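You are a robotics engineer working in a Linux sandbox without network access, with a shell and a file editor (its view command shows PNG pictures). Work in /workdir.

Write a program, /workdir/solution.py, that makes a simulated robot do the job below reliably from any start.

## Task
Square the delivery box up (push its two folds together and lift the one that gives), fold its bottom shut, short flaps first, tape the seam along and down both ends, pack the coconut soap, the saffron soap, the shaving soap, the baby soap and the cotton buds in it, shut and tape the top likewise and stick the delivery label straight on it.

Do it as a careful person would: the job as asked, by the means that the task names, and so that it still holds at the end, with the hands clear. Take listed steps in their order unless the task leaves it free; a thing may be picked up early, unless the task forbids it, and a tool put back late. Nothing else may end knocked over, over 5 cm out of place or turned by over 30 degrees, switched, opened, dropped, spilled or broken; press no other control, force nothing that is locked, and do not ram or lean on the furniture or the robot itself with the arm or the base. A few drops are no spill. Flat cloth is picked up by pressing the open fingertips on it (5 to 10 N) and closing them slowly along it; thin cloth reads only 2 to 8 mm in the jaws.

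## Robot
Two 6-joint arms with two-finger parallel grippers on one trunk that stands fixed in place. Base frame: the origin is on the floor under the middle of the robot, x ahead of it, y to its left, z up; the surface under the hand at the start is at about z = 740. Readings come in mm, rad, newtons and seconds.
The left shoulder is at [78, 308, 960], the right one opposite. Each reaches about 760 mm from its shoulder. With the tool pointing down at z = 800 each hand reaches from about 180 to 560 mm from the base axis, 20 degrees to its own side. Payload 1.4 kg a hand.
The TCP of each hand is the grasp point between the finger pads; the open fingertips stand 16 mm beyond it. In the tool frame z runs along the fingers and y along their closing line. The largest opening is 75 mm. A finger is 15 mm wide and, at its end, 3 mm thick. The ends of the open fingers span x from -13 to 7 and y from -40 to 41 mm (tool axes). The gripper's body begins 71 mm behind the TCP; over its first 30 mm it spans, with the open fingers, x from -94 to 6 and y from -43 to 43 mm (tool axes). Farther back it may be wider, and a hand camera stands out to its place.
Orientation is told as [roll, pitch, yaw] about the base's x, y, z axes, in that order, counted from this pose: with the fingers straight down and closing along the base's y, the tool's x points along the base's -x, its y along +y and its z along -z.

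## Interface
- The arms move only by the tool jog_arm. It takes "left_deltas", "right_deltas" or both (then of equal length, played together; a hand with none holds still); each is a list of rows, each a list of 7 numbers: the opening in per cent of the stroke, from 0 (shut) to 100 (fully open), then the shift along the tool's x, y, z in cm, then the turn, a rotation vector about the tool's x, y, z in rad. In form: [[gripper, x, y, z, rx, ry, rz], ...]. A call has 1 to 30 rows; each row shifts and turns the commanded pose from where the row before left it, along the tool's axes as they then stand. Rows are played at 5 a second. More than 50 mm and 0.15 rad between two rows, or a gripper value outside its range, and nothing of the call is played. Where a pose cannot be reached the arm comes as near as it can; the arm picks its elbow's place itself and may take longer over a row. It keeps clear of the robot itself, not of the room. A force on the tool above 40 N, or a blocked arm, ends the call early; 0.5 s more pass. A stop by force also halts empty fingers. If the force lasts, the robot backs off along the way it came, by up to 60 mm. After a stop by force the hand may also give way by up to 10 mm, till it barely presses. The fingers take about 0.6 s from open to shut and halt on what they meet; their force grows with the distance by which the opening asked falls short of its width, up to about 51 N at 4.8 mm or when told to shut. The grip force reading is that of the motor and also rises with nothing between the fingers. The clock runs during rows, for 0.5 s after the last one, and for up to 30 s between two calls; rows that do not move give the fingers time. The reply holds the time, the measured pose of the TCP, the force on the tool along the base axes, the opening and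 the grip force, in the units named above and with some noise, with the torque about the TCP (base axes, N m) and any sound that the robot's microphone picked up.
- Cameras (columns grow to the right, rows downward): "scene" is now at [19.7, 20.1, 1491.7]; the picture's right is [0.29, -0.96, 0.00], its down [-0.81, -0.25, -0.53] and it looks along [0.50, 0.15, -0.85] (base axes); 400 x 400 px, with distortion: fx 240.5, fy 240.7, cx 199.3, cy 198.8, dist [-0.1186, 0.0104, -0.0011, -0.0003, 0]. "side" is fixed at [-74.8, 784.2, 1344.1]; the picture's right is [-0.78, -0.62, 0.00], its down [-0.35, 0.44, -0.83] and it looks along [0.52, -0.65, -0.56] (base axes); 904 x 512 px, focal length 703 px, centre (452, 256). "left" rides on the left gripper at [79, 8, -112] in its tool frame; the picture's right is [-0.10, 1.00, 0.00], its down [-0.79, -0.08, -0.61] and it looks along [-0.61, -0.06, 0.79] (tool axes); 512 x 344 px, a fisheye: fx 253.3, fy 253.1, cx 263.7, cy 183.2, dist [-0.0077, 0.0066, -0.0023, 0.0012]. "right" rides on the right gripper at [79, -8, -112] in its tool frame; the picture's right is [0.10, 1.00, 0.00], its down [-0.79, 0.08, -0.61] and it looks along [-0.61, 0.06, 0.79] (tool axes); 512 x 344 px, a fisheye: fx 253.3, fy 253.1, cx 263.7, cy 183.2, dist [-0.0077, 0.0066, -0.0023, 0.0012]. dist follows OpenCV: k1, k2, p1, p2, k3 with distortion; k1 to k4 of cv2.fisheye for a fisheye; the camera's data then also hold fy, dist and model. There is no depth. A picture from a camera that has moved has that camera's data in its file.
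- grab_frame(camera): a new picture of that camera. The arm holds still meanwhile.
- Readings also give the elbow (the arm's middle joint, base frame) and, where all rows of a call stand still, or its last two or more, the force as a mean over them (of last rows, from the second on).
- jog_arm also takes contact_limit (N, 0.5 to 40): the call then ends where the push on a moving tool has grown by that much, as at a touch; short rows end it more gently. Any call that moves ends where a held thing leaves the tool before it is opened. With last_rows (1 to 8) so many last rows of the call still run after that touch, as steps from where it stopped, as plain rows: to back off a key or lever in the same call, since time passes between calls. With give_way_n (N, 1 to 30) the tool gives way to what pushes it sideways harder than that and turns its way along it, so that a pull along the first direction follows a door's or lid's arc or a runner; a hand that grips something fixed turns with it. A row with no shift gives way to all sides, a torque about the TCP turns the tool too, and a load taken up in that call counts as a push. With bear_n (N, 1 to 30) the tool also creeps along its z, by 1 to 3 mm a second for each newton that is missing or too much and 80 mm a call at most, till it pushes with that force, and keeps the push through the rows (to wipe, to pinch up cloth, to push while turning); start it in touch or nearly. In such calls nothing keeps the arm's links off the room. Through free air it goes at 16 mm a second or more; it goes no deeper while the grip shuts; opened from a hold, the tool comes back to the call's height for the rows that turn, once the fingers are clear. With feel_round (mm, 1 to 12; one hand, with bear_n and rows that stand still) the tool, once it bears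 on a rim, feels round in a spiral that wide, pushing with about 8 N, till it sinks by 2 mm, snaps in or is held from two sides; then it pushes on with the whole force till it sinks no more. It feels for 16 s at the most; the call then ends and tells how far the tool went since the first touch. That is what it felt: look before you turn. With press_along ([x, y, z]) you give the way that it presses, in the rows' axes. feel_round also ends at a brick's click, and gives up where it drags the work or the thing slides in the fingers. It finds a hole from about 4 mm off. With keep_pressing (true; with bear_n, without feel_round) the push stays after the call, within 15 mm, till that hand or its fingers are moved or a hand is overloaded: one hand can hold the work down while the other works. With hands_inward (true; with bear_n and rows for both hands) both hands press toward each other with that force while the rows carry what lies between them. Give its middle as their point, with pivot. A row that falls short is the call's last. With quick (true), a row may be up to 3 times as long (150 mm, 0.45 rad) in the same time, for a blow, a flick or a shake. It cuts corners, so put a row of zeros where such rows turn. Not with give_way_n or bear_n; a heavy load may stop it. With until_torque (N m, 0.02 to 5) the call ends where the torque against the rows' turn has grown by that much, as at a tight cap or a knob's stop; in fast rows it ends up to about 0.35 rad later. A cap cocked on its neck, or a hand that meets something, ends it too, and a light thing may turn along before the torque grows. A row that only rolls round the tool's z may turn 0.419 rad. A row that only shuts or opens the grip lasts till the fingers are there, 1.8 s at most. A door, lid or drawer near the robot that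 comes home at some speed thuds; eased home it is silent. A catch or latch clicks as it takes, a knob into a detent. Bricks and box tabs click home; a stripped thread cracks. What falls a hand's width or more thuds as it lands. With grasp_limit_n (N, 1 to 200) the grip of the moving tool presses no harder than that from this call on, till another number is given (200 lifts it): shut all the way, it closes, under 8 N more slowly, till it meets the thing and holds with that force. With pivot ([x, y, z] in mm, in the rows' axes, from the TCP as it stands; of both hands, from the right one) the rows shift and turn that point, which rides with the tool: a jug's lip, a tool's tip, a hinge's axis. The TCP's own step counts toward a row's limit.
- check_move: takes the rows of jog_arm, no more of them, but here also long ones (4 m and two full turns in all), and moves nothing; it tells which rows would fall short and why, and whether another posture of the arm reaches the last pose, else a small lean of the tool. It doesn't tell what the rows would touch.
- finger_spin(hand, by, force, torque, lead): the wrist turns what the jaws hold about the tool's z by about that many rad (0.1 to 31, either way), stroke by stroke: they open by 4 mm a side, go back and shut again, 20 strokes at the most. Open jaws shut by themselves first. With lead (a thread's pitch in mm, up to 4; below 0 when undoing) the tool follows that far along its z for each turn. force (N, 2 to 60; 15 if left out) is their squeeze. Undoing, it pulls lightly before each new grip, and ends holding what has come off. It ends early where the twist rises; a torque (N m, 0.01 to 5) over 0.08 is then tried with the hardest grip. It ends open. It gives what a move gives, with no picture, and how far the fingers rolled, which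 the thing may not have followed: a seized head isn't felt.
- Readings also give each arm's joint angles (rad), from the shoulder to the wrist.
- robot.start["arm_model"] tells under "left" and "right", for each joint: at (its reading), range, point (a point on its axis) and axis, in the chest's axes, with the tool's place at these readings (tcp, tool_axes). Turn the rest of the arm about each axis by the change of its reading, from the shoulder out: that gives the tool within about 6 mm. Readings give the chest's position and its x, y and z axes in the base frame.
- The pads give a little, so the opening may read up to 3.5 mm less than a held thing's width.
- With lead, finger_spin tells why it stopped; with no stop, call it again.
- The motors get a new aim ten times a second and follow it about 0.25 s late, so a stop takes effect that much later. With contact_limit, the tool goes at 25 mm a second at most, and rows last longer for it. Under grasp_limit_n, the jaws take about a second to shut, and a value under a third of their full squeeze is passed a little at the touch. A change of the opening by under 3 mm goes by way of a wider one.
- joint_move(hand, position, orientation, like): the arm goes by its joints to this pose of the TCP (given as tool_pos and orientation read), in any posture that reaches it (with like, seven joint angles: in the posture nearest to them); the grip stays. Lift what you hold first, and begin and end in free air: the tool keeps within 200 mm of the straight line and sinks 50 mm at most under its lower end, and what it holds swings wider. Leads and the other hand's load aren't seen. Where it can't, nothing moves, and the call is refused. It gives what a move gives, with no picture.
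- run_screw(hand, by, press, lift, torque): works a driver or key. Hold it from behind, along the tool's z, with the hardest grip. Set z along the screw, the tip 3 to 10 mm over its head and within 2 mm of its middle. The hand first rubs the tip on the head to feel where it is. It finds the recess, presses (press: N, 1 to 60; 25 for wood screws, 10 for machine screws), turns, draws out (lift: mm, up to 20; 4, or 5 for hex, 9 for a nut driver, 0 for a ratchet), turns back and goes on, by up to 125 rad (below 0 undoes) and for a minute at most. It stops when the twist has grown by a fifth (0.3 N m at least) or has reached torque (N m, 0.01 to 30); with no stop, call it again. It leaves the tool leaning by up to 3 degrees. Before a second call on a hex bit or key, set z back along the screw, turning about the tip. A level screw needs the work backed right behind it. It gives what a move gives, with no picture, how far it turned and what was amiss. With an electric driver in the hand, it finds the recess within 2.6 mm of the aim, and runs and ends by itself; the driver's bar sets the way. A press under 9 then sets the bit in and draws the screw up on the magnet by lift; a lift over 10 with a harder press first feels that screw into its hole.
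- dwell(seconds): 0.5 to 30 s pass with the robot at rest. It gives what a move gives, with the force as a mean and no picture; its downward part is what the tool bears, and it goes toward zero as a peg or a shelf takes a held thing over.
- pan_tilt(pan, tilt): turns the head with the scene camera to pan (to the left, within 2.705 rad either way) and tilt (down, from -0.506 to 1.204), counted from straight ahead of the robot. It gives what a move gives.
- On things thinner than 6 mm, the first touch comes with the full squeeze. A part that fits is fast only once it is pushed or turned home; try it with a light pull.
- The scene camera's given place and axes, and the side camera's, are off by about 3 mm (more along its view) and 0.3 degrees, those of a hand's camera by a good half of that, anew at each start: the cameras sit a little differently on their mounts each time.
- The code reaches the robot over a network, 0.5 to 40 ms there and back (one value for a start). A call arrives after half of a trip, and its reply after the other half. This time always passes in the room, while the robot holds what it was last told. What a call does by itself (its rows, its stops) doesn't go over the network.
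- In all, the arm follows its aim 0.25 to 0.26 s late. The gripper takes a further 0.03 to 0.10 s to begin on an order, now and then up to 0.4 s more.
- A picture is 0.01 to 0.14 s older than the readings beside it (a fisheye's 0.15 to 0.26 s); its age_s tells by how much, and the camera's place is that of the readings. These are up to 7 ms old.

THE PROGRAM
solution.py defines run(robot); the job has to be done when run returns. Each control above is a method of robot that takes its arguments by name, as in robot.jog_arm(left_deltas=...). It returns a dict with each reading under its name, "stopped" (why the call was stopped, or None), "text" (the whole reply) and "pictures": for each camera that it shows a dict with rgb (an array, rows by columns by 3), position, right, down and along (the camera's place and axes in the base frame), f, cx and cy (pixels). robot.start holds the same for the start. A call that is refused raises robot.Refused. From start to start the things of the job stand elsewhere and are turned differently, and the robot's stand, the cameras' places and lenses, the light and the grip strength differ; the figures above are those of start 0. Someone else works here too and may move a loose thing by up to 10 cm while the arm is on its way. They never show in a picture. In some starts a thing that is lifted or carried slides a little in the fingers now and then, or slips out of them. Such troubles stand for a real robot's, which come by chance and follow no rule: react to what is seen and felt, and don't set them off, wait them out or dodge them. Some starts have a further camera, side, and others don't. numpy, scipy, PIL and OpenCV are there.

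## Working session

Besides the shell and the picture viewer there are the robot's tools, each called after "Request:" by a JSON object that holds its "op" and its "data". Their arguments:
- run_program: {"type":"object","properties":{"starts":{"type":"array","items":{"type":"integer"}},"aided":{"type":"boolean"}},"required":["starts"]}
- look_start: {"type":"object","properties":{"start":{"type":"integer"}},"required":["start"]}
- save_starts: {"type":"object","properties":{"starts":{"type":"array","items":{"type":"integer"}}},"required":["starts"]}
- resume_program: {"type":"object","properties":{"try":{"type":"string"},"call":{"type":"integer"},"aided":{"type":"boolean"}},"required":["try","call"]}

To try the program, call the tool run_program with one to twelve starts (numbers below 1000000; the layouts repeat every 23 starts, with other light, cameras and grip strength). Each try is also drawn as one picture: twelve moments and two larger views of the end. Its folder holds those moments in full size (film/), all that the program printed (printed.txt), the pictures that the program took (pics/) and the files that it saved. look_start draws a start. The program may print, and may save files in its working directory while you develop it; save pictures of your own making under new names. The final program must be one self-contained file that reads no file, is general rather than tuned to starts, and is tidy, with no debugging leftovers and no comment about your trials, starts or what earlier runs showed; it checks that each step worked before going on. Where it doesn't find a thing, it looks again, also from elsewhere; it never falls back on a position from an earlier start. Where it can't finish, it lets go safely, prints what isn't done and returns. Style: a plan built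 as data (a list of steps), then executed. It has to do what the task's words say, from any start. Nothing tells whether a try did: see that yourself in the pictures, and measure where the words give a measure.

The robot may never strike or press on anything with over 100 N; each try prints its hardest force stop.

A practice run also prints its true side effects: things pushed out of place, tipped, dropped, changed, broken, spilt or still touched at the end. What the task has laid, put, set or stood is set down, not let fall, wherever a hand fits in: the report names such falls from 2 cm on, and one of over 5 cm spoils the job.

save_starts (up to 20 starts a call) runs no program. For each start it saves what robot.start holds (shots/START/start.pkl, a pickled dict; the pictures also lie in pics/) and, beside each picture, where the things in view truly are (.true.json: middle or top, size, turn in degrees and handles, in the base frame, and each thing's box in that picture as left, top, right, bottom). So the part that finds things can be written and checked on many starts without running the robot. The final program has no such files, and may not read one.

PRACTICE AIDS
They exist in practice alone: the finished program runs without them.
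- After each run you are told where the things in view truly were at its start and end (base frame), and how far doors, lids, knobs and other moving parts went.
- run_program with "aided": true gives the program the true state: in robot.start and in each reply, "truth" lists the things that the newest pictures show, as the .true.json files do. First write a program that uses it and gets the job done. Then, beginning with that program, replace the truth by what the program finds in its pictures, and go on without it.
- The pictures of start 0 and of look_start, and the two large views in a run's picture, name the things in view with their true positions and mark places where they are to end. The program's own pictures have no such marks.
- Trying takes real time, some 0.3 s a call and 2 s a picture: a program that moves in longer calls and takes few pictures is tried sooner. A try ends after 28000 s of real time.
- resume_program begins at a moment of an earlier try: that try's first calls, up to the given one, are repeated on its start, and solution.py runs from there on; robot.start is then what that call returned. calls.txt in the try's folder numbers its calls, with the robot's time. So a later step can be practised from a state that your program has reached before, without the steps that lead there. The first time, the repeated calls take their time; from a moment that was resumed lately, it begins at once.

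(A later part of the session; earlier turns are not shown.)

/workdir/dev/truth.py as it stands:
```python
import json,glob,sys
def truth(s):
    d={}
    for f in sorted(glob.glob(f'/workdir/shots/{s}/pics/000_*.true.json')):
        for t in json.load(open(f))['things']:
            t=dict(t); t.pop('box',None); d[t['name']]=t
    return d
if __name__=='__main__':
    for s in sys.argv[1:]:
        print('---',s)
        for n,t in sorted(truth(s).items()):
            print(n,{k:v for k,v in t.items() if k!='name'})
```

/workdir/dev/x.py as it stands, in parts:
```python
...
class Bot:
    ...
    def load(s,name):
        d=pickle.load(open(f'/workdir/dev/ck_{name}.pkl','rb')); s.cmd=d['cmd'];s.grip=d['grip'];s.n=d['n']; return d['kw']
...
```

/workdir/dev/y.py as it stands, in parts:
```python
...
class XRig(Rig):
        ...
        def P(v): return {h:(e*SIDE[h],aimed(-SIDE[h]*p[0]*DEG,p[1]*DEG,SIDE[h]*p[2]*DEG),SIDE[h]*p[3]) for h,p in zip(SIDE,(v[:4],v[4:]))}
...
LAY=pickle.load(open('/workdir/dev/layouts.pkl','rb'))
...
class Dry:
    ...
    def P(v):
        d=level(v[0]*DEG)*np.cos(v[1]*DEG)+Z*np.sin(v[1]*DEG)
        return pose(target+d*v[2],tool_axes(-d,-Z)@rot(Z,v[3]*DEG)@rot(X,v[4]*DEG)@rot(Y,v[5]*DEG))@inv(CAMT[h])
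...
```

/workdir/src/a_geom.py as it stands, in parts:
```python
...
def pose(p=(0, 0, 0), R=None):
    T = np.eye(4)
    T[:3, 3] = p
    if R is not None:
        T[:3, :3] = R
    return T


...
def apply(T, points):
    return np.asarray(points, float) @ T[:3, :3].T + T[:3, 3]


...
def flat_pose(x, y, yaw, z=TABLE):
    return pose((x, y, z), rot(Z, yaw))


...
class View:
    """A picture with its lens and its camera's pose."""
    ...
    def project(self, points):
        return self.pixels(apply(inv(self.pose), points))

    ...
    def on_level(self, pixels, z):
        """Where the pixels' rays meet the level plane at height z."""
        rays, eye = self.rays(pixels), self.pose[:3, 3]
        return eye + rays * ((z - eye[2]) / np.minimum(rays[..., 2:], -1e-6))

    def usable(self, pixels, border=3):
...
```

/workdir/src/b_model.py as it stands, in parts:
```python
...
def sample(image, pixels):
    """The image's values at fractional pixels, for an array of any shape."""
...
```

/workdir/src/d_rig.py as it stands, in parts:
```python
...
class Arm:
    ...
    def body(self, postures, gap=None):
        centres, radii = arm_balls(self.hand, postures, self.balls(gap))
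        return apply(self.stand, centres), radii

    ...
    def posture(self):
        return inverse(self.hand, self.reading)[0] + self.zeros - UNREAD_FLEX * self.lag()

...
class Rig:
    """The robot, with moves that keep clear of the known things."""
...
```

View /workdir/view/a.jpg

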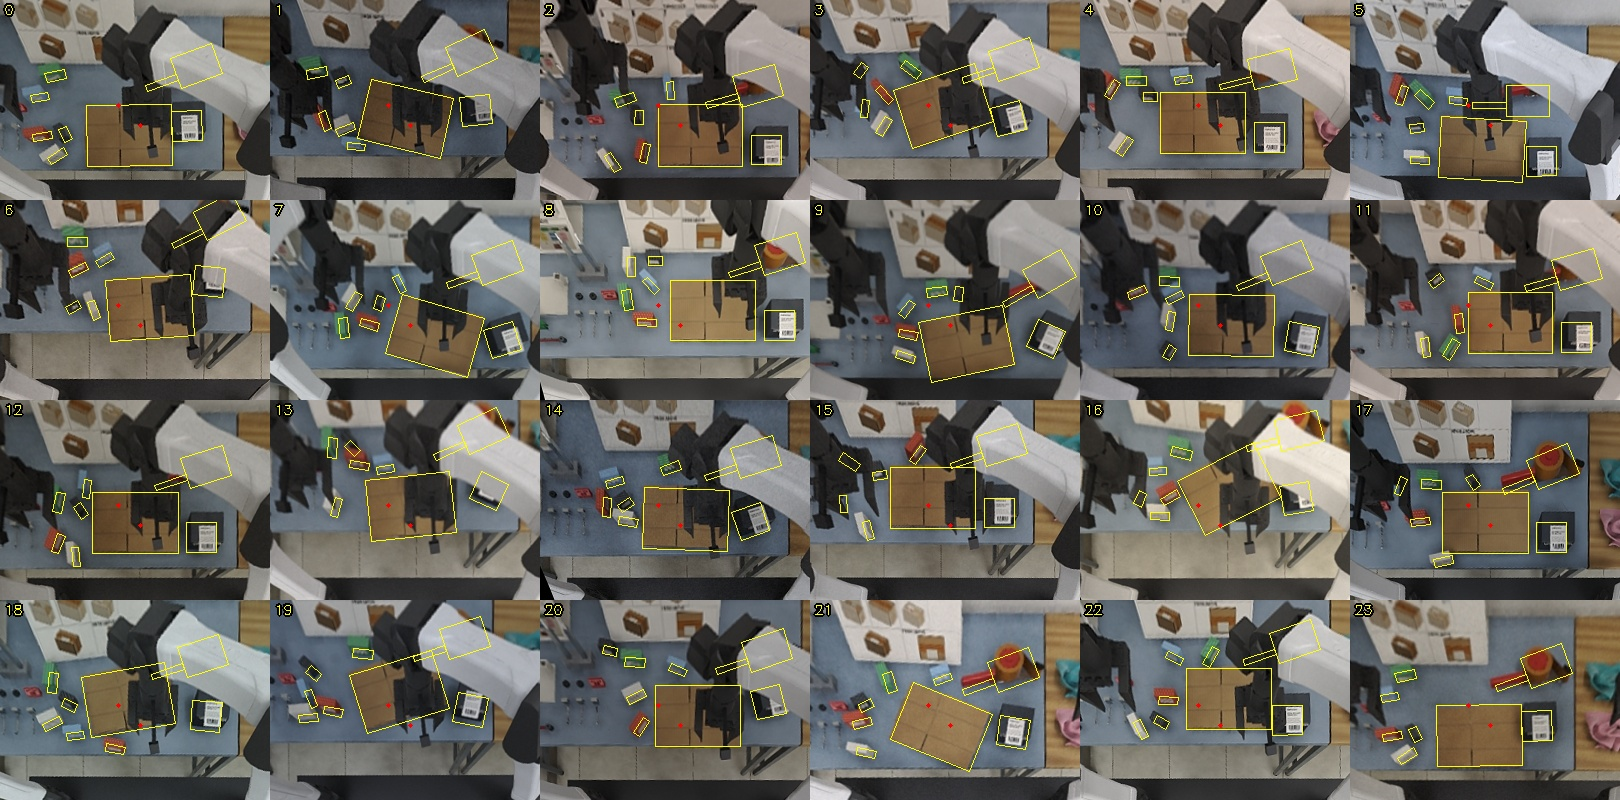

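```bash
cd /workdir && cat > dev/col.py <<'E'
import sys; sys.path.insert(0,'/workdir/dev')
from y import *
S={'coconut soap':(76,30,52),'saffron soap':(76,30,52),'shaving soap':(56,34,40),'baby soap':(70,28,48),'cotton buds':(80,36,44)}
def feats(v):
    l=np.log(cv2.GaussianBlur(v.rgb.astype(np.float32),(0,0),0.7)+10)
    return np.dstack([l[...,0]-l[...,2],l[...,1]-(l[...,0]+l[...,2])/2,l.mean(2)])
R={};T0=[]
for k in range(26):
    st=pickle.load(open(f'shots/{k}/start.pkl','rb')); l=LAY[k%23]
    class Fk: start=st
    g=Rig(Fk)
    for c,p in st['pictures'].items():
        v=View(p); f=feats(v); hid=np.zeros(f.shape[:2],np.uint8)
        for a in g.arms.values():
            C,r=a.body(a.posture()); d=np.linalg.norm(C[0]-v.pose[:3,3],axis=1)
            for q,rr,dd,z in zip(v.project(C[0]),r,d,apply(inv(v.pose),C[0])[:,2]):
                if z>30: cv2.circle(hid,(int(q[0]),int(q[1])),int((rr+(15 if dd>200 else 3))/dd*v.focal[0]*1.2),1,-1)
        px=np.dstack(np.meshgrid(np.arange(v.width),np.arange(v.height))); P=v.on_level(px,740)
        m=(hid==0)&v.usable(px)&(abs(P[...,0]-500)<250)&(abs(P[...,1]-100)<400)&(f[...,0]<-0.08)
        if m.sum()<500: continue
        t=np.median(f[m],0); T0.append(t)
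        B={n:(flat_pose(x[0],x[1],x[2]*DEG,740+S[n][2]),vec(*S[n])/2) for n,x in l['goods'].items()}
        B['card']=(flat_pose(*l['box'][:2],l['box'][2]*DEG,750),vec(170,80,0)); B['feeder']=(flat_pose(*l['feeder'][:2],l['feeder'][2]*DEG,815)@pose((0,35,0)),vec(50,15,0))
        B['label']=(flat_pose(*l['feeder'][:2],l['feeder'][2]*DEG,815)@pose((0,-20,0)),vec(29,20,0))
        G=flat_pose(*l['gun'][:2],l['gun'][2]*DEG,769); B['handle']=(G@pose((-90,-17,14)),vec(60,6,0)); B['roll']=(G@pose((38,50,24)),vec(10,5,0))
        for n,(T,h) in B.items():
            q=v.project(apply(T,np.random.uniform(-.6,.6,(60,3))*h*(1,1,0)))
            if v.usable(q).all() and not sample(hid,q).any(): R.setdefault(n,[]).append(np.mean(sample(f,q),0)-t)
print('table',np.percentile(T0,[0,10,50,90,100],axis=0).T)
for n,x in R.items(): print(n,len(x),*np.percentile(x,[3,20,50,80,97],axis=0).T)
E
python3 dev/col.py; python3 -c "
import sys; sys.path.insert(0,'dev')
from truth import truth
print([min(t['foot_top_z'][0] for n,t in truth(k).items() if 'soap' in n or 'feeder' in n) for k in range(26)])"
```

```text
table [[-0.28 -0.25 -0.16 -0.1  -0.09]
 [-0.03 -0.02  0.    0.02  0.03]
 [ 4.39  4.53  4.7   4.88  5.06]]
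coconut soap 81 [0.07 0.2  0.23 0.25 0.29] [-0.    0.    0.01  0.01  0.02] [-0.17  0.26  0.42  0.51  0.62]
saffron soap 75 [0.24 0.97 1.09 1.14 1.2 ] [-0.28 -0.25 -0.24 -0.21 -0.05] [-0.44 -0.3  -0.22 -0.15  0.  ]
shaving soap 75 [-0.01  0.1   0.13  0.15  0.26] [-0.02 -0.01 -0.    0.    0.01] [-0.72 -0.64 -0.56 -0.4   0.07]
baby soap 61 [-0.17 -0.14 -0.13 -0.1   0.08] [-0.    0.01  0.02  0.02  0.03] [-0.31  0.04  0.23  0.31  0.38]
cotton buds 61 [0.04 0.06 0.08 0.1  0.33] [0.01 0.25 0.35 0.38 0.41] [-0.41 -0.13 -0.06  0.    0.16]
label 53 [0.13 0.2  0.21 0.23 0.26] [-0.01 -0.    0.    0.01  0.03] [-0.35  0.41  0.49  0.58  0.71]
handle 45 [0.01 0.48 1.14 1.25 1.35] [-0.48 -0.44 -0.34 -0.04  0.01] [-0.72 -0.52 -0.38 -0.26  0.01]
card 39 [0.66 0.73 0.76 0.79 0.81] [0.06 0.07 0.07 0.08 0.09] [-0.16 -0.1  -0.05  0.01  0.07]
roll 37 [0.01 0.19 1.13 1.34 1.41] [-0.29 -0.    0.06  0.17  0.22] [-0.36 -0.26 -0.2   0.05  0.25]
feeder 43 [0.02 0.05 0.07 0.1  0.27] [-0.02 -0.01 -0.01 -0.    0.08] [-0.66 -0.57 -0.48 -0.26  0.32]
[740.0, 740.0, 740.0, 740.0, 740.0, 740.0, 740.0, 740.0, 740.0, 740.0, 740.0, 740.0, 740.0, 740.0, 740.0, 740.0, 740.0, 740.0, 740.0, 740.0, 740.0, 740.0, 740.0, 740.0, 740.0, 740.0]
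```

```bash
cd /workdir && ls -la src dev && wc -l src/*.py dev/*.py
```

```text
dev:
total 4064
drwxr-xr-x 3 agent agent    4096 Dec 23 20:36 .
drwxr-xr-x 9 agent agent    4096 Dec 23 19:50 ..
drwxr-xr-x 2 agent agent    4096 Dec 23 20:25 __pycache__
-rw-r--r-- 1 agent agent  195999 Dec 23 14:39 cal1.pkl
-rw-r--r-- 1 agent agent    2972 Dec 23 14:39 cal1.py
-rw-r--r-- 1 agent agent    1518 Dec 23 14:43 cal2.py
-rw-r--r-- 1 agent agent    2295 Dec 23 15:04 cal3.py
-rw-r--r-- 1 agent agent    2353 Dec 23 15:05 cal4.py
-rw-r--r-- 1 agent agent    2529 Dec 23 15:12 cal5.py
-rw-r--r-- 1 agent agent   13296 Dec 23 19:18 ck_back.pkl
-rw-r--r-- 1 agent agent     499 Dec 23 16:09 ck_dia.pkl
-rw-r--r-- 1 agent agent   14322 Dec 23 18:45 ck_down.pkl
-rw-r--r-- 1 agent agent   14358 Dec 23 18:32 ck_edge.pkl
-rw-r--r-- 1 agent agent   14319 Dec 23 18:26 ck_far.pkl
-rw-r--r-- 1 agent agent   14315 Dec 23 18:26 ck_far0.pkl
-rw-r--r-- 1 agent agent   13565 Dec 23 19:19 ck_flipped.pkl
-rw-r--r-- 1 agent agent   14197 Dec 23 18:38 ck_free.pkl
-rw-r--r-- 1 agent agent     664 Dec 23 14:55 ck_gun.pkl
-rw-r--r-- 1 agent agent     506 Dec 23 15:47 ck_gun2.pkl
-rw-r--r-- 1 agent agent     506 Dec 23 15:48 ck_gun3.pkl
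-rw-r--r-- 1 agent agent     540 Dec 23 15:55 ck_gun4.pkl
-rw-r--r-- 1 agent agent   15264 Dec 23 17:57 ck_gunfar.pkl
-rw-r--r-- 1 agent agent   13816 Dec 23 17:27 ck_held.pkl
-rw-r--r-- 1 agent agent   13932 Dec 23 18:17 ck_hold.pkl
-rw-r--r-- 1 agent agent   13330 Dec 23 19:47 ck_jam.pkl
-rw-r--r-- 1 agent agent   13367 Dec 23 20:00 ck_jamy.pkl
-rw-r--r-- 1 agent agent   14035 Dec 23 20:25 ck_label.pkl
-rw-r--r-- 1 agent agent   14463 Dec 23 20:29 ck_laid.pkl
-rw-r--r-- 1 agent agent   14123 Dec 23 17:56 ck_long.pkl
-rw-r--r-- 1 agent agent   14293 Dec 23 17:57 ck_mid.pkl
-rw-r--r-- 1 agent agent   13856 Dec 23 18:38 ck_near.pkl
-rw-r--r-- 1 agent agent   14223 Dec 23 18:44 ck_near2.pkl
-rw-r--r-- 1 agent agent   12862 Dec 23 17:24 ck_short.pkl
-rw-r--r-- 1 agent agent   12899 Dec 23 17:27 ck_short0.pkl
-rw-r--r-- 1 agent agent     499 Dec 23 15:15 ck_sq.pkl
-rw-r--r-- 1 agent agent     499 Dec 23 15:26 ck_sq120.pkl
-rw-r--r-- 1 agent agent     535 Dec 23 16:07 ck_sq150.pkl
-rw-r--r-- 1 agent agent     499 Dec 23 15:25 ck_sq90.pkl
-rw-r--r-- 1 agent agent     499 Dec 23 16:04 ck_sqL120.pkl
-rw-r--r-- 1 agent agent   14055 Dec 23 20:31 ck_stuck.pkl
-rw-r--r-- 1 agent agent   13419 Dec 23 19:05 ck_taped.pkl
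-rw-r--r-- 1 agent agent   14355 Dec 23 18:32 ck_top.pkl
-rw-r--r-- 1 agent agent     499 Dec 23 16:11 ck_tube.pkl
-rw-r--r-- 1 agent agent   12969 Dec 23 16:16 ck_up.pkl
-rw-r--r-- 1 agent agent   13132 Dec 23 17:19 ck_yaw.pkl
-rw-r--r-- 1 agent agent    2070 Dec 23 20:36 col.py
-rw-r--r-- 1 agent agent     199 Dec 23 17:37 dry.py
-rw-r--r-- 1 agent agent    2516 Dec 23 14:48 exp_held.py
-rw-r--r-- 1 agent agent    1867 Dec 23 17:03 feas1.py
-rw-r--r-- 1 agent agent    7486 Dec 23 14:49 layouts.pkl
-rw-r--r-- 1 agent agent     833 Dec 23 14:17 mont.py
-rw-r--r-- 1 agent agent      60 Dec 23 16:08 pr.sh
-rw-r--r-- 1 agent agent 3391187 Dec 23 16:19 selfcol.pkl
-rw-r--r-- 1 agent agent     289 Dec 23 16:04 sh.py
-rw-r--r-- 1 agent agent    2064 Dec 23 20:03 slots.py
-rw-r--r-- 1 agent agent     418 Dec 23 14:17 truth.py
-rw-r--r-- 1 agent agent   10640 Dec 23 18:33 x.py
-rw-r--r-- 1 agent agent   26101 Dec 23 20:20 y.py

src:
total 52
drwxr-xr-x 3 agent agent  4096 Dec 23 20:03 .
drwxr-xr-x 9 agent agent  4096 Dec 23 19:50 ..
drwxr-xr-x 2 agent agent  4096 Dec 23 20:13 __pycache__
-rw-r--r-- 1 agent agent  8364 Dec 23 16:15 a_geom.py
-rw-r--r-- 1 agent agent  5126 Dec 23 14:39 b_model.py
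-rw-r--r-- 1 agent agent  2795 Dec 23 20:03 c_body.py
-rw-r--r-- 1 agent agent 16178 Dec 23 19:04 d_rig.py
  243 src/a_geom.py
  101 src/b_model.py
   63 src/c_body.py
  329 src/d_rig.py
   49 dev/cal1.py
   27 dev/cal2.py
   33 dev/cal3.py
   35 dev/cal4.py
   32 dev/cal5.py
   30 dev/col.py
    3 dev/dry.py
   40 dev/exp_held.py
   34 dev/feas1.py
   15 dev/mont.py
    7 dev/sh.py
   29 dev/slots.py
   12 dev/truth.py
  184 dev/x.py
  399 dev/y.py
 1665 total
```

```bash
cd /workdir && cat src/a_geom.py src/b_model.py src/c_body.py
```

```text
import math

import cv2
import numpy as np
from scipy import ndimage
from scipy.optimize import least_squares
from scipy.spatial.distance import cdist
from scipy.spatial.transform import Rotation

# ----------------------------------------------------------------------------------------------
# Geometry (mm and rad; poses are 4 x 4 matrices in the base frame)
# ----------------------------------------------------------------------------------------------

X, Y, Z = np.eye(3)
DEG = math.pi / 180
TABLE = 740.0


def vec(*values):
    return np.array(values, float)


def unit(v):
    v = np.asarray(v, float)
    return v / np.linalg.norm(v)


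def rot(axis, angle):
    return cv2.Rodrigues(np.asarray(axis, float) * angle)[0]


def rotvec(R):
    return Rotation.from_matrix(R[:3, :3]).as_rotvec()


def pose(p=(0, 0, 0), R=None):
    T = np.eye(4)
    T[:3, 3] = p
    if R is not None:
        T[:3, :3] = R
    return T


def inv(T):
    return pose(-T[:3, :3].T @ T[:3, 3], T[:3, :3].T)


def apply(T, points):
    return np.asarray(points, float) @ T[:3, :3].T + T[:3, 3]


def shifted(T, by):
    return pose(T[:3, 3] + by, T[:3, :3])


def turn_about(point, axis, angle):
    R = rot(axis, angle)
    return pose(point - R @ point, R)


def blend(A, B, s):
    turn = rotvec(A[:3, :3].T @ B[:3, :3])
    return pose(A[:3, 3] + s * (B[:3, 3] - A[:3, 3]), A[:3, :3] @ rot(turn, s))


def apart(A, B):
    """Distance and angle between two poses."""
    return np.linalg.norm(A[:3, 3] - B[:3, 3]), np.linalg.norm(rotvec(A[:3, :3].T @ B[:3, :3]))


def wrap(angle, period=2 * math.pi):
    return (angle + period / 2) % period - period / 2


def heading(v):
    return math.atan2(v[1], v[0])


def level(angle):
    return vec(math.cos(angle), math.sin(angle), 0)


def flat_pose(x, y, yaw, z=TABLE):
    return pose((x, y, z), rot(Z, yaw))


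def tool_axes(fingers, closing):
    """Tool orientation from the fingers' direction and, roughly, their closing line."""
    z = unit(fingers)
    x = unit(np.cross(closing, z))
    return np.column_stack([x, np.cross(z, x), z])


def aimed(yaw, lean, roll=0.0):
    """Tool that leans from straight down toward the heading yaw and is rolled about its fingers."""
    return rot(Z, yaw) @ rot(Y, -lean) @ np.diag([-1.0, 1.0, -1.0]) @ rot(Z, roll)


# ----------------------------------------------------------------------------------------------
# Arm kinematics
# ----------------------------------------------------------------------------------------------

SIDE = {"left": 1, "right": -1}
JOINT_AXES = (Z, Y, Y, Y, Z, X)
JOINT_ZERO = vec(0, 0, math.pi / 2, 0, 0, 0)
LINKS = (vec(20, 0, 0), vec(0, 0, 264), vec(245, 0, 60), vec(74, 0, 0), vec(0, 0, 0), vec(166.3, 0, -44))
TOOL_IN_WRIST = np.column_stack([-Z, Y, X])
JOINT_LOW = vec(-2.58, -1.535, 0.035, -1.535, -1.535, -2.059)
JOINT_HIGH = vec(2.58, 2.059, 3.054, 1.535, 1.535, 2.059)


def arm_base(hand):
    return vec(60, 300 * SIDE[hand], 960)


def joints_from_reading(hand, a):
    s = SIDE[hand]
    return vec(-s * a[0], a[1], a[3], a[4], s * (a[5] - math.pi / 2), -s * a[6])


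def joints_as_reading(hand, q):
    s = SIDE[hand]
    return [float(a) for a in (-s * q[0], q[1], 0, q[2], q[3], s * q[4] + math.pi / 2, -s * q[5])]


def chain(hand, q):
    """Tool pose, and each joint's point, axis and link orientation."""
    p, R, points, axes, frames = arm_base(hand), np.eye(3), [], [], []
    for axis, angle, link in zip(JOINT_AXES, q - JOINT_ZERO, LINKS):
        points.append(p)
        axes.append(R @ axis)
        R = R @ rot(axis, angle)
        frames.append(R)
        p = p + R @ link
    return pose(p, R @ TOOL_IN_WRIST), np.array(points), np.array(axes), frames


def forward(hand, q):
    return chain(hand, q)[0]


def jacobian(hand, q):
    T, points, axes, _ = chain(hand, q)
    return np.vstack([np.cross(axes, T[:3, 3] - points).T, axes.T])


def inverse(hand, T):
    """Joint angles for a tool pose, and their least margin to a limit (below 0: out of reach)."""
    R = T[:3, :3] @ TOOL_IN_WRIST.T
    wrist = T[:3, 3] - R @ LINKS[5] - arm_base(hand)
    q1 = heading(wrist)
    M = rot(Z, -q1) @ R
    pitch = math.atan2(-M[2, 0], M[0, 0])
    q5 = math.asin(max(-1.0, min(1.0, M[1, 0])))
    q6 = math.atan2(-M[1, 2], M[1, 1])
    out = math.hypot(wrist[0], wrist[1]) - LINKS[0][0] - LINKS[3][0] * math.cos(pitch)
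    up = wrist[2] + LINKS[3][0] * math.sin(pitch)
    upper, fore, span = LINKS[1][2], math.hypot(LINKS[2][0], LINKS[2][2]), math.hypot(out, up)
    bend = math.acos(max(-1.0, min(1.0, (span ** 2 - upper ** 2 - fore ** 2) / (2 * upper * fore))))
    q2 = math.atan2(out, up) - math.atan2(fore * math.sin(bend), upper + fore * math.cos(bend))
    q3 = bend + math.atan2(LINKS[2][2], LINKS[2][0])
    q = vec(q1, q2, q3, wrap(pitch - q2 - q3 + math.pi / 2), q5, q6)
    margin = min((q - JOINT_LOW).min(), (JOINT_HIGH - q).min(), (upper + fore - 3 - span) / 100)
    return q, margin


# ----------------------------------------------------------------------------------------------
# Cameras
# ----------------------------------------------------------------------------------------------

class View:
    """A picture with its lens and its camera's pose."""

    def __init__(self, data):
        self.rgb = np.asarray(data["rgb"])
        self.height, self.width = self.rgb.shape[:2]
        axes = np.column_stack([data["right"], data["down"], data["along"]])
        self.pose = pose(data["position"], Rotation.from_matrix(axes).as_matrix())
        self.focal = vec(data["f"], data.get("fy", data["f"]))
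        self.centre = vec(data["cx"], data["cy"])
        self.model = data.get("model", "pinhole")
        self.dist = np.asarray(data.get("dist", np.zeros(5)), float)
        self.hidden = None

    def _distort(self, x, y):
        k1, k2, p1, p2, k3 = self.dist
        r2 = x * x + y * y
        gain = 1 + r2 * (k1 + r2 * (k2 + r2 * k3))
        return (x * gain + 2 * p1 * x * y + p2 * (r2 + 2 * x * x),
                y * gain + p1 * (r2 + 2 * y * y) + 2 * p2 * x * y)

    def _fisheye_gain(self, angle):
        a2 = angle * angle
        return 1 + a2 * (self.dist[0] + a2 * (self.dist[1] + a2 * (self.dist[2] + a2 * self.dist[3])))

    def pixels(self, local):
        """Pixels of points given in the camera's own frame."""
        x, y, z = local[..., 0], local[..., 1], local[..., 2]
        if self.model == "fisheye":
            r = np.maximum(np.hypot(x, y), 1e-9)
            angle = np.minimum(np.arctan2(r, z), 1.8)
            scale = angle * self._fisheye_gain(angle) / r
            u, v = x * scale, y * scale
        else:
            z = np.maximum(z, 1e-3)
            u, v = self._distort(np.clip(x / z, -3, 3), np.clip(y / z, -3, 3))
        return np.stack([u, v], -1) * self.focal + self.centre

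    def project(self, points):
        return self.pixels(apply(inv(self.pose), points))

    def local_rays(self, pixels):
        n = (np.asarray(pixels, float) - self.centre) / self.focal
        u, v = n[..., 0], n[..., 1]
        if self.model == "fisheye":
            r = np.maximum(np.hypot(u, v), 1e-9)
            angle = r
            for _ in range(5):
                angle = r / self._fisheye_gain(angle)
            return np.stack([u / r * np.sin(angle), v / r * np.sin(angle), np.cos(angle)], -1)
        x, y = u, v
        for _ in range(15):
            du, dv = self._distort(x, y)
            x, y = x + u - du, y + v - dv
        rays = np.stack([x, y, np.ones_like(x)], -1)
        return rays / np.linalg.norm(rays, axis=-1, keepdims=True)

    def rays(self, pixels):
        return self.local_rays(pixels) @ self.pose[:3, :3].T

    def on_level(self, pixels, z):
        """Where the pixels' rays meet the level plane at height z."""
        rays, eye = self.rays(pixels), self.pose[:3, 3]
        return eye + rays * ((z - eye[2]) / np.minimum(rays[..., 2:], -1e-6))

    def usable(self, pixels, border=3):
        u, v = pixels[..., 0], pixels[..., 1]
        ok = (u >= border) & (v >= border) & (u < self.width - 1 - border) & (v < self.height - 1 - border)
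        if self.model == "fisheye":
            ok &= np.hypot(u - self.centre[0], v - self.centre[1]) < 1.03 * self.focal[0]
        if self.hidden is not None:
            ok &= ~self.hidden[np.where(ok, v, 0).astype(int), np.where(ok, u, 0).astype(int)]
        return ok
from a_geom import *

# ----------------------------------------------------------------------------------------------
# Shapes made of blocks: a block is a pair of its middle's pose and its half sizes
# ----------------------------------------------------------------------------------------------

CARD = 3.6
LENGTH, WIDTH = 200.0, 140.0
HALF_HEIGHT = {"front": 50.6, "right": 47.0, "back": 50.6, "left": 47.0}
FLAP = 71.3
WALLS = ("front", "right", "back", "left")
FLAT = 2.2 * DEG


def block(T, low, high):
    low, high = vec(*low), vec(*high)
    return T @ pose((low + high) / 2), np.abs(high - low) / 2


def wall_frames(corner):
    """Each wall's inner face (x along it, y inward, z toward the top) about the box's middle."""
    along, across = X * LENGTH / 2, level(corner) * WIDTH / 2
    return {"front": pose(-across), "right": pose(along, rot(Z, corner)),
            "back": pose(across, rot(Z, math.pi)), "left": pose(-along, rot(Z, corner + math.pi))}


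def carton(T, corner=90 * DEG, flaps=None):
    """Blocks of the box at pose T; flaps maps (wall, +1 top or -1 bottom) to the inward fold."""
    blocks = {}
    for name, frame in wall_frames(corner).items():
        half, high = (LENGTH if name in ("front", "back") else WIDTH) / 2, HALF_HEIGHT[name]
        blocks[name] = block(T @ frame, (-half - 1, -CARD, -high), (half + 1, 0, high))
        for end in (1, -1):
            fold = (flaps or {}).get((name, end), 0.0)
            hinge = T @ frame @ pose((0, -CARD / 2, end * high), rot(X, -end * fold))
            blocks[name, end] = block(hinge, (2.3 - half, -CARD / 2, 0), (half - 2.3, CARD / 2, end * FLAP))
    return blocks


def ray_depths(blocks, eye, rays):
    """How far along each ray the nearest block is met (infinite where none is)."""
    nearest = np.full(rays.shape[:-1], np.inf)
    for T, half in blocks:
        origin = (eye - T[:3, 3]) @ T[:3, :3]
        slope = 1 / (rays @ T[:3, :3] + 1e-12)
        a, b = (-half - origin) * slope, (half - origin) * slope
        enter, leave = np.minimum(a, b).max(-1), np.maximum(a, b).min(-1)
        nearest = np.where((enter < leave) & (enter > 0) & (enter < nearest), enter, nearest)
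    return nearest


def sample(image, pixels):
    """The image's values at fractional pixels, for an array of any shape."""
    flat = pixels.reshape(-1, 2).astype(np.float32)
    count = len(flat)
    flat = np.resize(flat, (count // 1000 + 1, 1000, 2))
    values = cv2.remap(image, flat, None, cv2.INTER_LINEAR, borderMode=cv2.BORDER_REPLICATE)
    return values.reshape((-1,) + image.shape[2:])[:count].reshape(pixels.shape[:-1] + image.shape[2:])


class Outline:
    """Points on the visible rims of a shape, each tied to its block, with outward normals in the picture."""

    def __init__(self, view, blocks, screens=(), spacing=7.0):
        eye, owner, local, tangent = view.pose[:3, 3], [], [], []
        for index, (T, half) in enumerate(blocks):
            seen = (eye - T[:3, 3]) @ T[:3, :3]
            for a, b, c in ((0, 1, 2), (1, 2, 0), (2, 0, 1)):
                count = int(2 * half[a] / spacing)
                for sb, sc in ((1, 1), (1, -1), (-1, 1), (-1, -1)):
                    if count and (sb * seen[b] > half[b]) != (sc * seen[c] > half[c]):
                        points = np.zeros((count, 3))
                        points[:, a] = (np.arange(count) + 0.5) * 2 / count - 1
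                        points[:, b], points[:, c] = sb, sc
                        owner += [index] * count
                        local += list(points)
                        tangent += [T[:3, a]] * count
        self.owner, self.local = np.array(owner, int), np.reshape(local, (-1, 3))
        points = self.points(blocks)
        self.pixels = view.project(points)
        along = view.project(points + np.reshape(tangent, (-1, 3))) - self.pixels
        scale = np.linalg.norm(along, axis=1)
        self.normals = np.column_stack([along[:, 1], -along[:, 0]]) / np.maximum(scale, 1e-9)[:, None]
        inward = view.project(self.points(blocks, 0.99)) - self.pixels
        self.normals *= np.where((inward * self.normals).sum(1) > 0, -1, 1)[:, None]
        depth = np.linalg.norm(points - eye, axis=1)
        free = ray_depths(list(blocks) + list(screens), eye, (points - eye) / depth[:, None]) > depth - 0.5
        self.behind = ray_depths(blocks, eye, view.rays(self.pixels + 1.0 * self.normals)) - depth
        self.outer = np.isinf(self.behind)
        for out in (2.5, 4.0, 6.0):
            self.outer &= np.isinf(ray_depths(blocks, eye, view.rays(self.pixels + out * self.normals)))
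        self.keep(free & view.usable(self.pixels) & (scale * spacing > 1.0))

    def points(self, blocks, shrink=1.0):
        poses, halves = np.array([b[0] for b in blocks])[self.owner], np.array([b[1] for b in blocks])[self.owner]
        return np.einsum("nij,nj->ni", poses[:, :3, :3], self.local * halves * shrink) + poses[:, :3, 3]

    def keep(self, chosen):
        for name in ("owner", "local", "pixels", "normals", "behind", "outer"):
            setattr(self, name, getattr(self, name)[chosen])
        return self
from b_model import *

# ----------------------------------------------------------------------------------------------
# The arm as a set of balls, for keeping clear of things
# ----------------------------------------------------------------------------------------------


def beads(start, end, count):
    return np.linspace(start, end, count)


ARM_BALLS = {
    1: beads((0, 0, 60, 42), (0, 0, 264, 46), 5),
    2: beads((30, 0, 55, 42), (215, 0, 60, 34), 6),
    3: np.array([(0, 14, 0, 36), (0, -14, 0, 36), (35, 0, 55, 32), (74, 0, 48, 36), (74, 0, 70, 36)]),
}
HAND_BALLS = np.vstack([
    beads((-44, 0, -118, 35), (-44, 0, -175, 36), 3),
    *[beads((x, -31, -86, 16), (x, 31, -86, 16), 4) for x in (-81, -56, -32, -7)],
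    beads((0, 0, -130, 10), (60, 0, -124, 10), 4), (83, 0, -121, 25),
])
FINGER_BALLS = np.vstack([
    (-4, 0, 13, 3), (4, 0, 13, 3), (3, 1, 5, 4), (-7, 1, 5, 4), beads((2, 2, -4, 5), (-12, 2, -4, 5), 2),
    beads((1, 3, -15, 6), (-18, 3, -15, 6), 3), beads((0, 5, -28, 7), (-28, 5, -28, 7), 3),
    beads((-2, 8, -42, 9), (-41, 8, -42, 9), 3), beads((-5, 14, -59, 13), (-78, 14, -64, 13), 4),
])


def turns(axis, angles):
    K = np.cross(np.eye(3), axis)
    return np.eye(3) + np.sin(angles)[:, None, None] * K + (1 - np.cos(angles))[:, None, None] * (K @ K)


def hand_balls(gap, carried=None):
    """Balls of the gripper in the tool frame, the fingers first."""
    finger = FINGER_BALLS + (0, gap / 2, 0, 0)
    return np.vstack([finger, finger * (1, -1, 1, 1), HAND_BALLS] + ([] if carried is None else [carried]))


def arm_balls(hand, postures, tool_balls):
    """Centres (posture, ball, 3) and radii of the tool's and the links' balls."""
    angles = np.atleast_2d(postures) - JOINT_ZERO
    p, R = np.tile(arm_base(hand), (len(angles), 1)), np.eye(3)
    centres = []
    for joint, (axis, link) in enumerate(zip(JOINT_AXES, LINKS)):
        R = R @ turns(axis, angles[:, joint])
        if joint in ARM_BALLS:
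            centres.append(p[:, None] + ARM_BALLS[joint][:, :3] @ R.transpose(0, 2, 1))
        p = p + R @ link
    centres.insert(0, p[:, None] + tool_balls[:, :3] @ (R @ TOOL_IN_WRIST).transpose(0, 2, 1))
    return np.concatenate(centres, 1), np.concatenate([tool_balls[:, 3]] + [b[:, 3] for b in ARM_BALLS.values()])


def block_distance(blocks, points):
    """Signed distance from each point to the nearest block."""
    nearest = np.full(points.shape[:-1], np.inf)
    for T, half in blocks:
        out = np.abs((points - T[:3, 3]) @ T[:3, :3]) - half
        beyond = np.maximum(out, 0)
        distance = np.sqrt(np.einsum("...i,...i", beyond, beyond))
        inside = np.maximum(np.maximum(out[..., 0], out[..., 1]), out[..., 2])
        nearest = np.minimum(nearest, distance + np.minimum(inside, 0))
    return nearest
```

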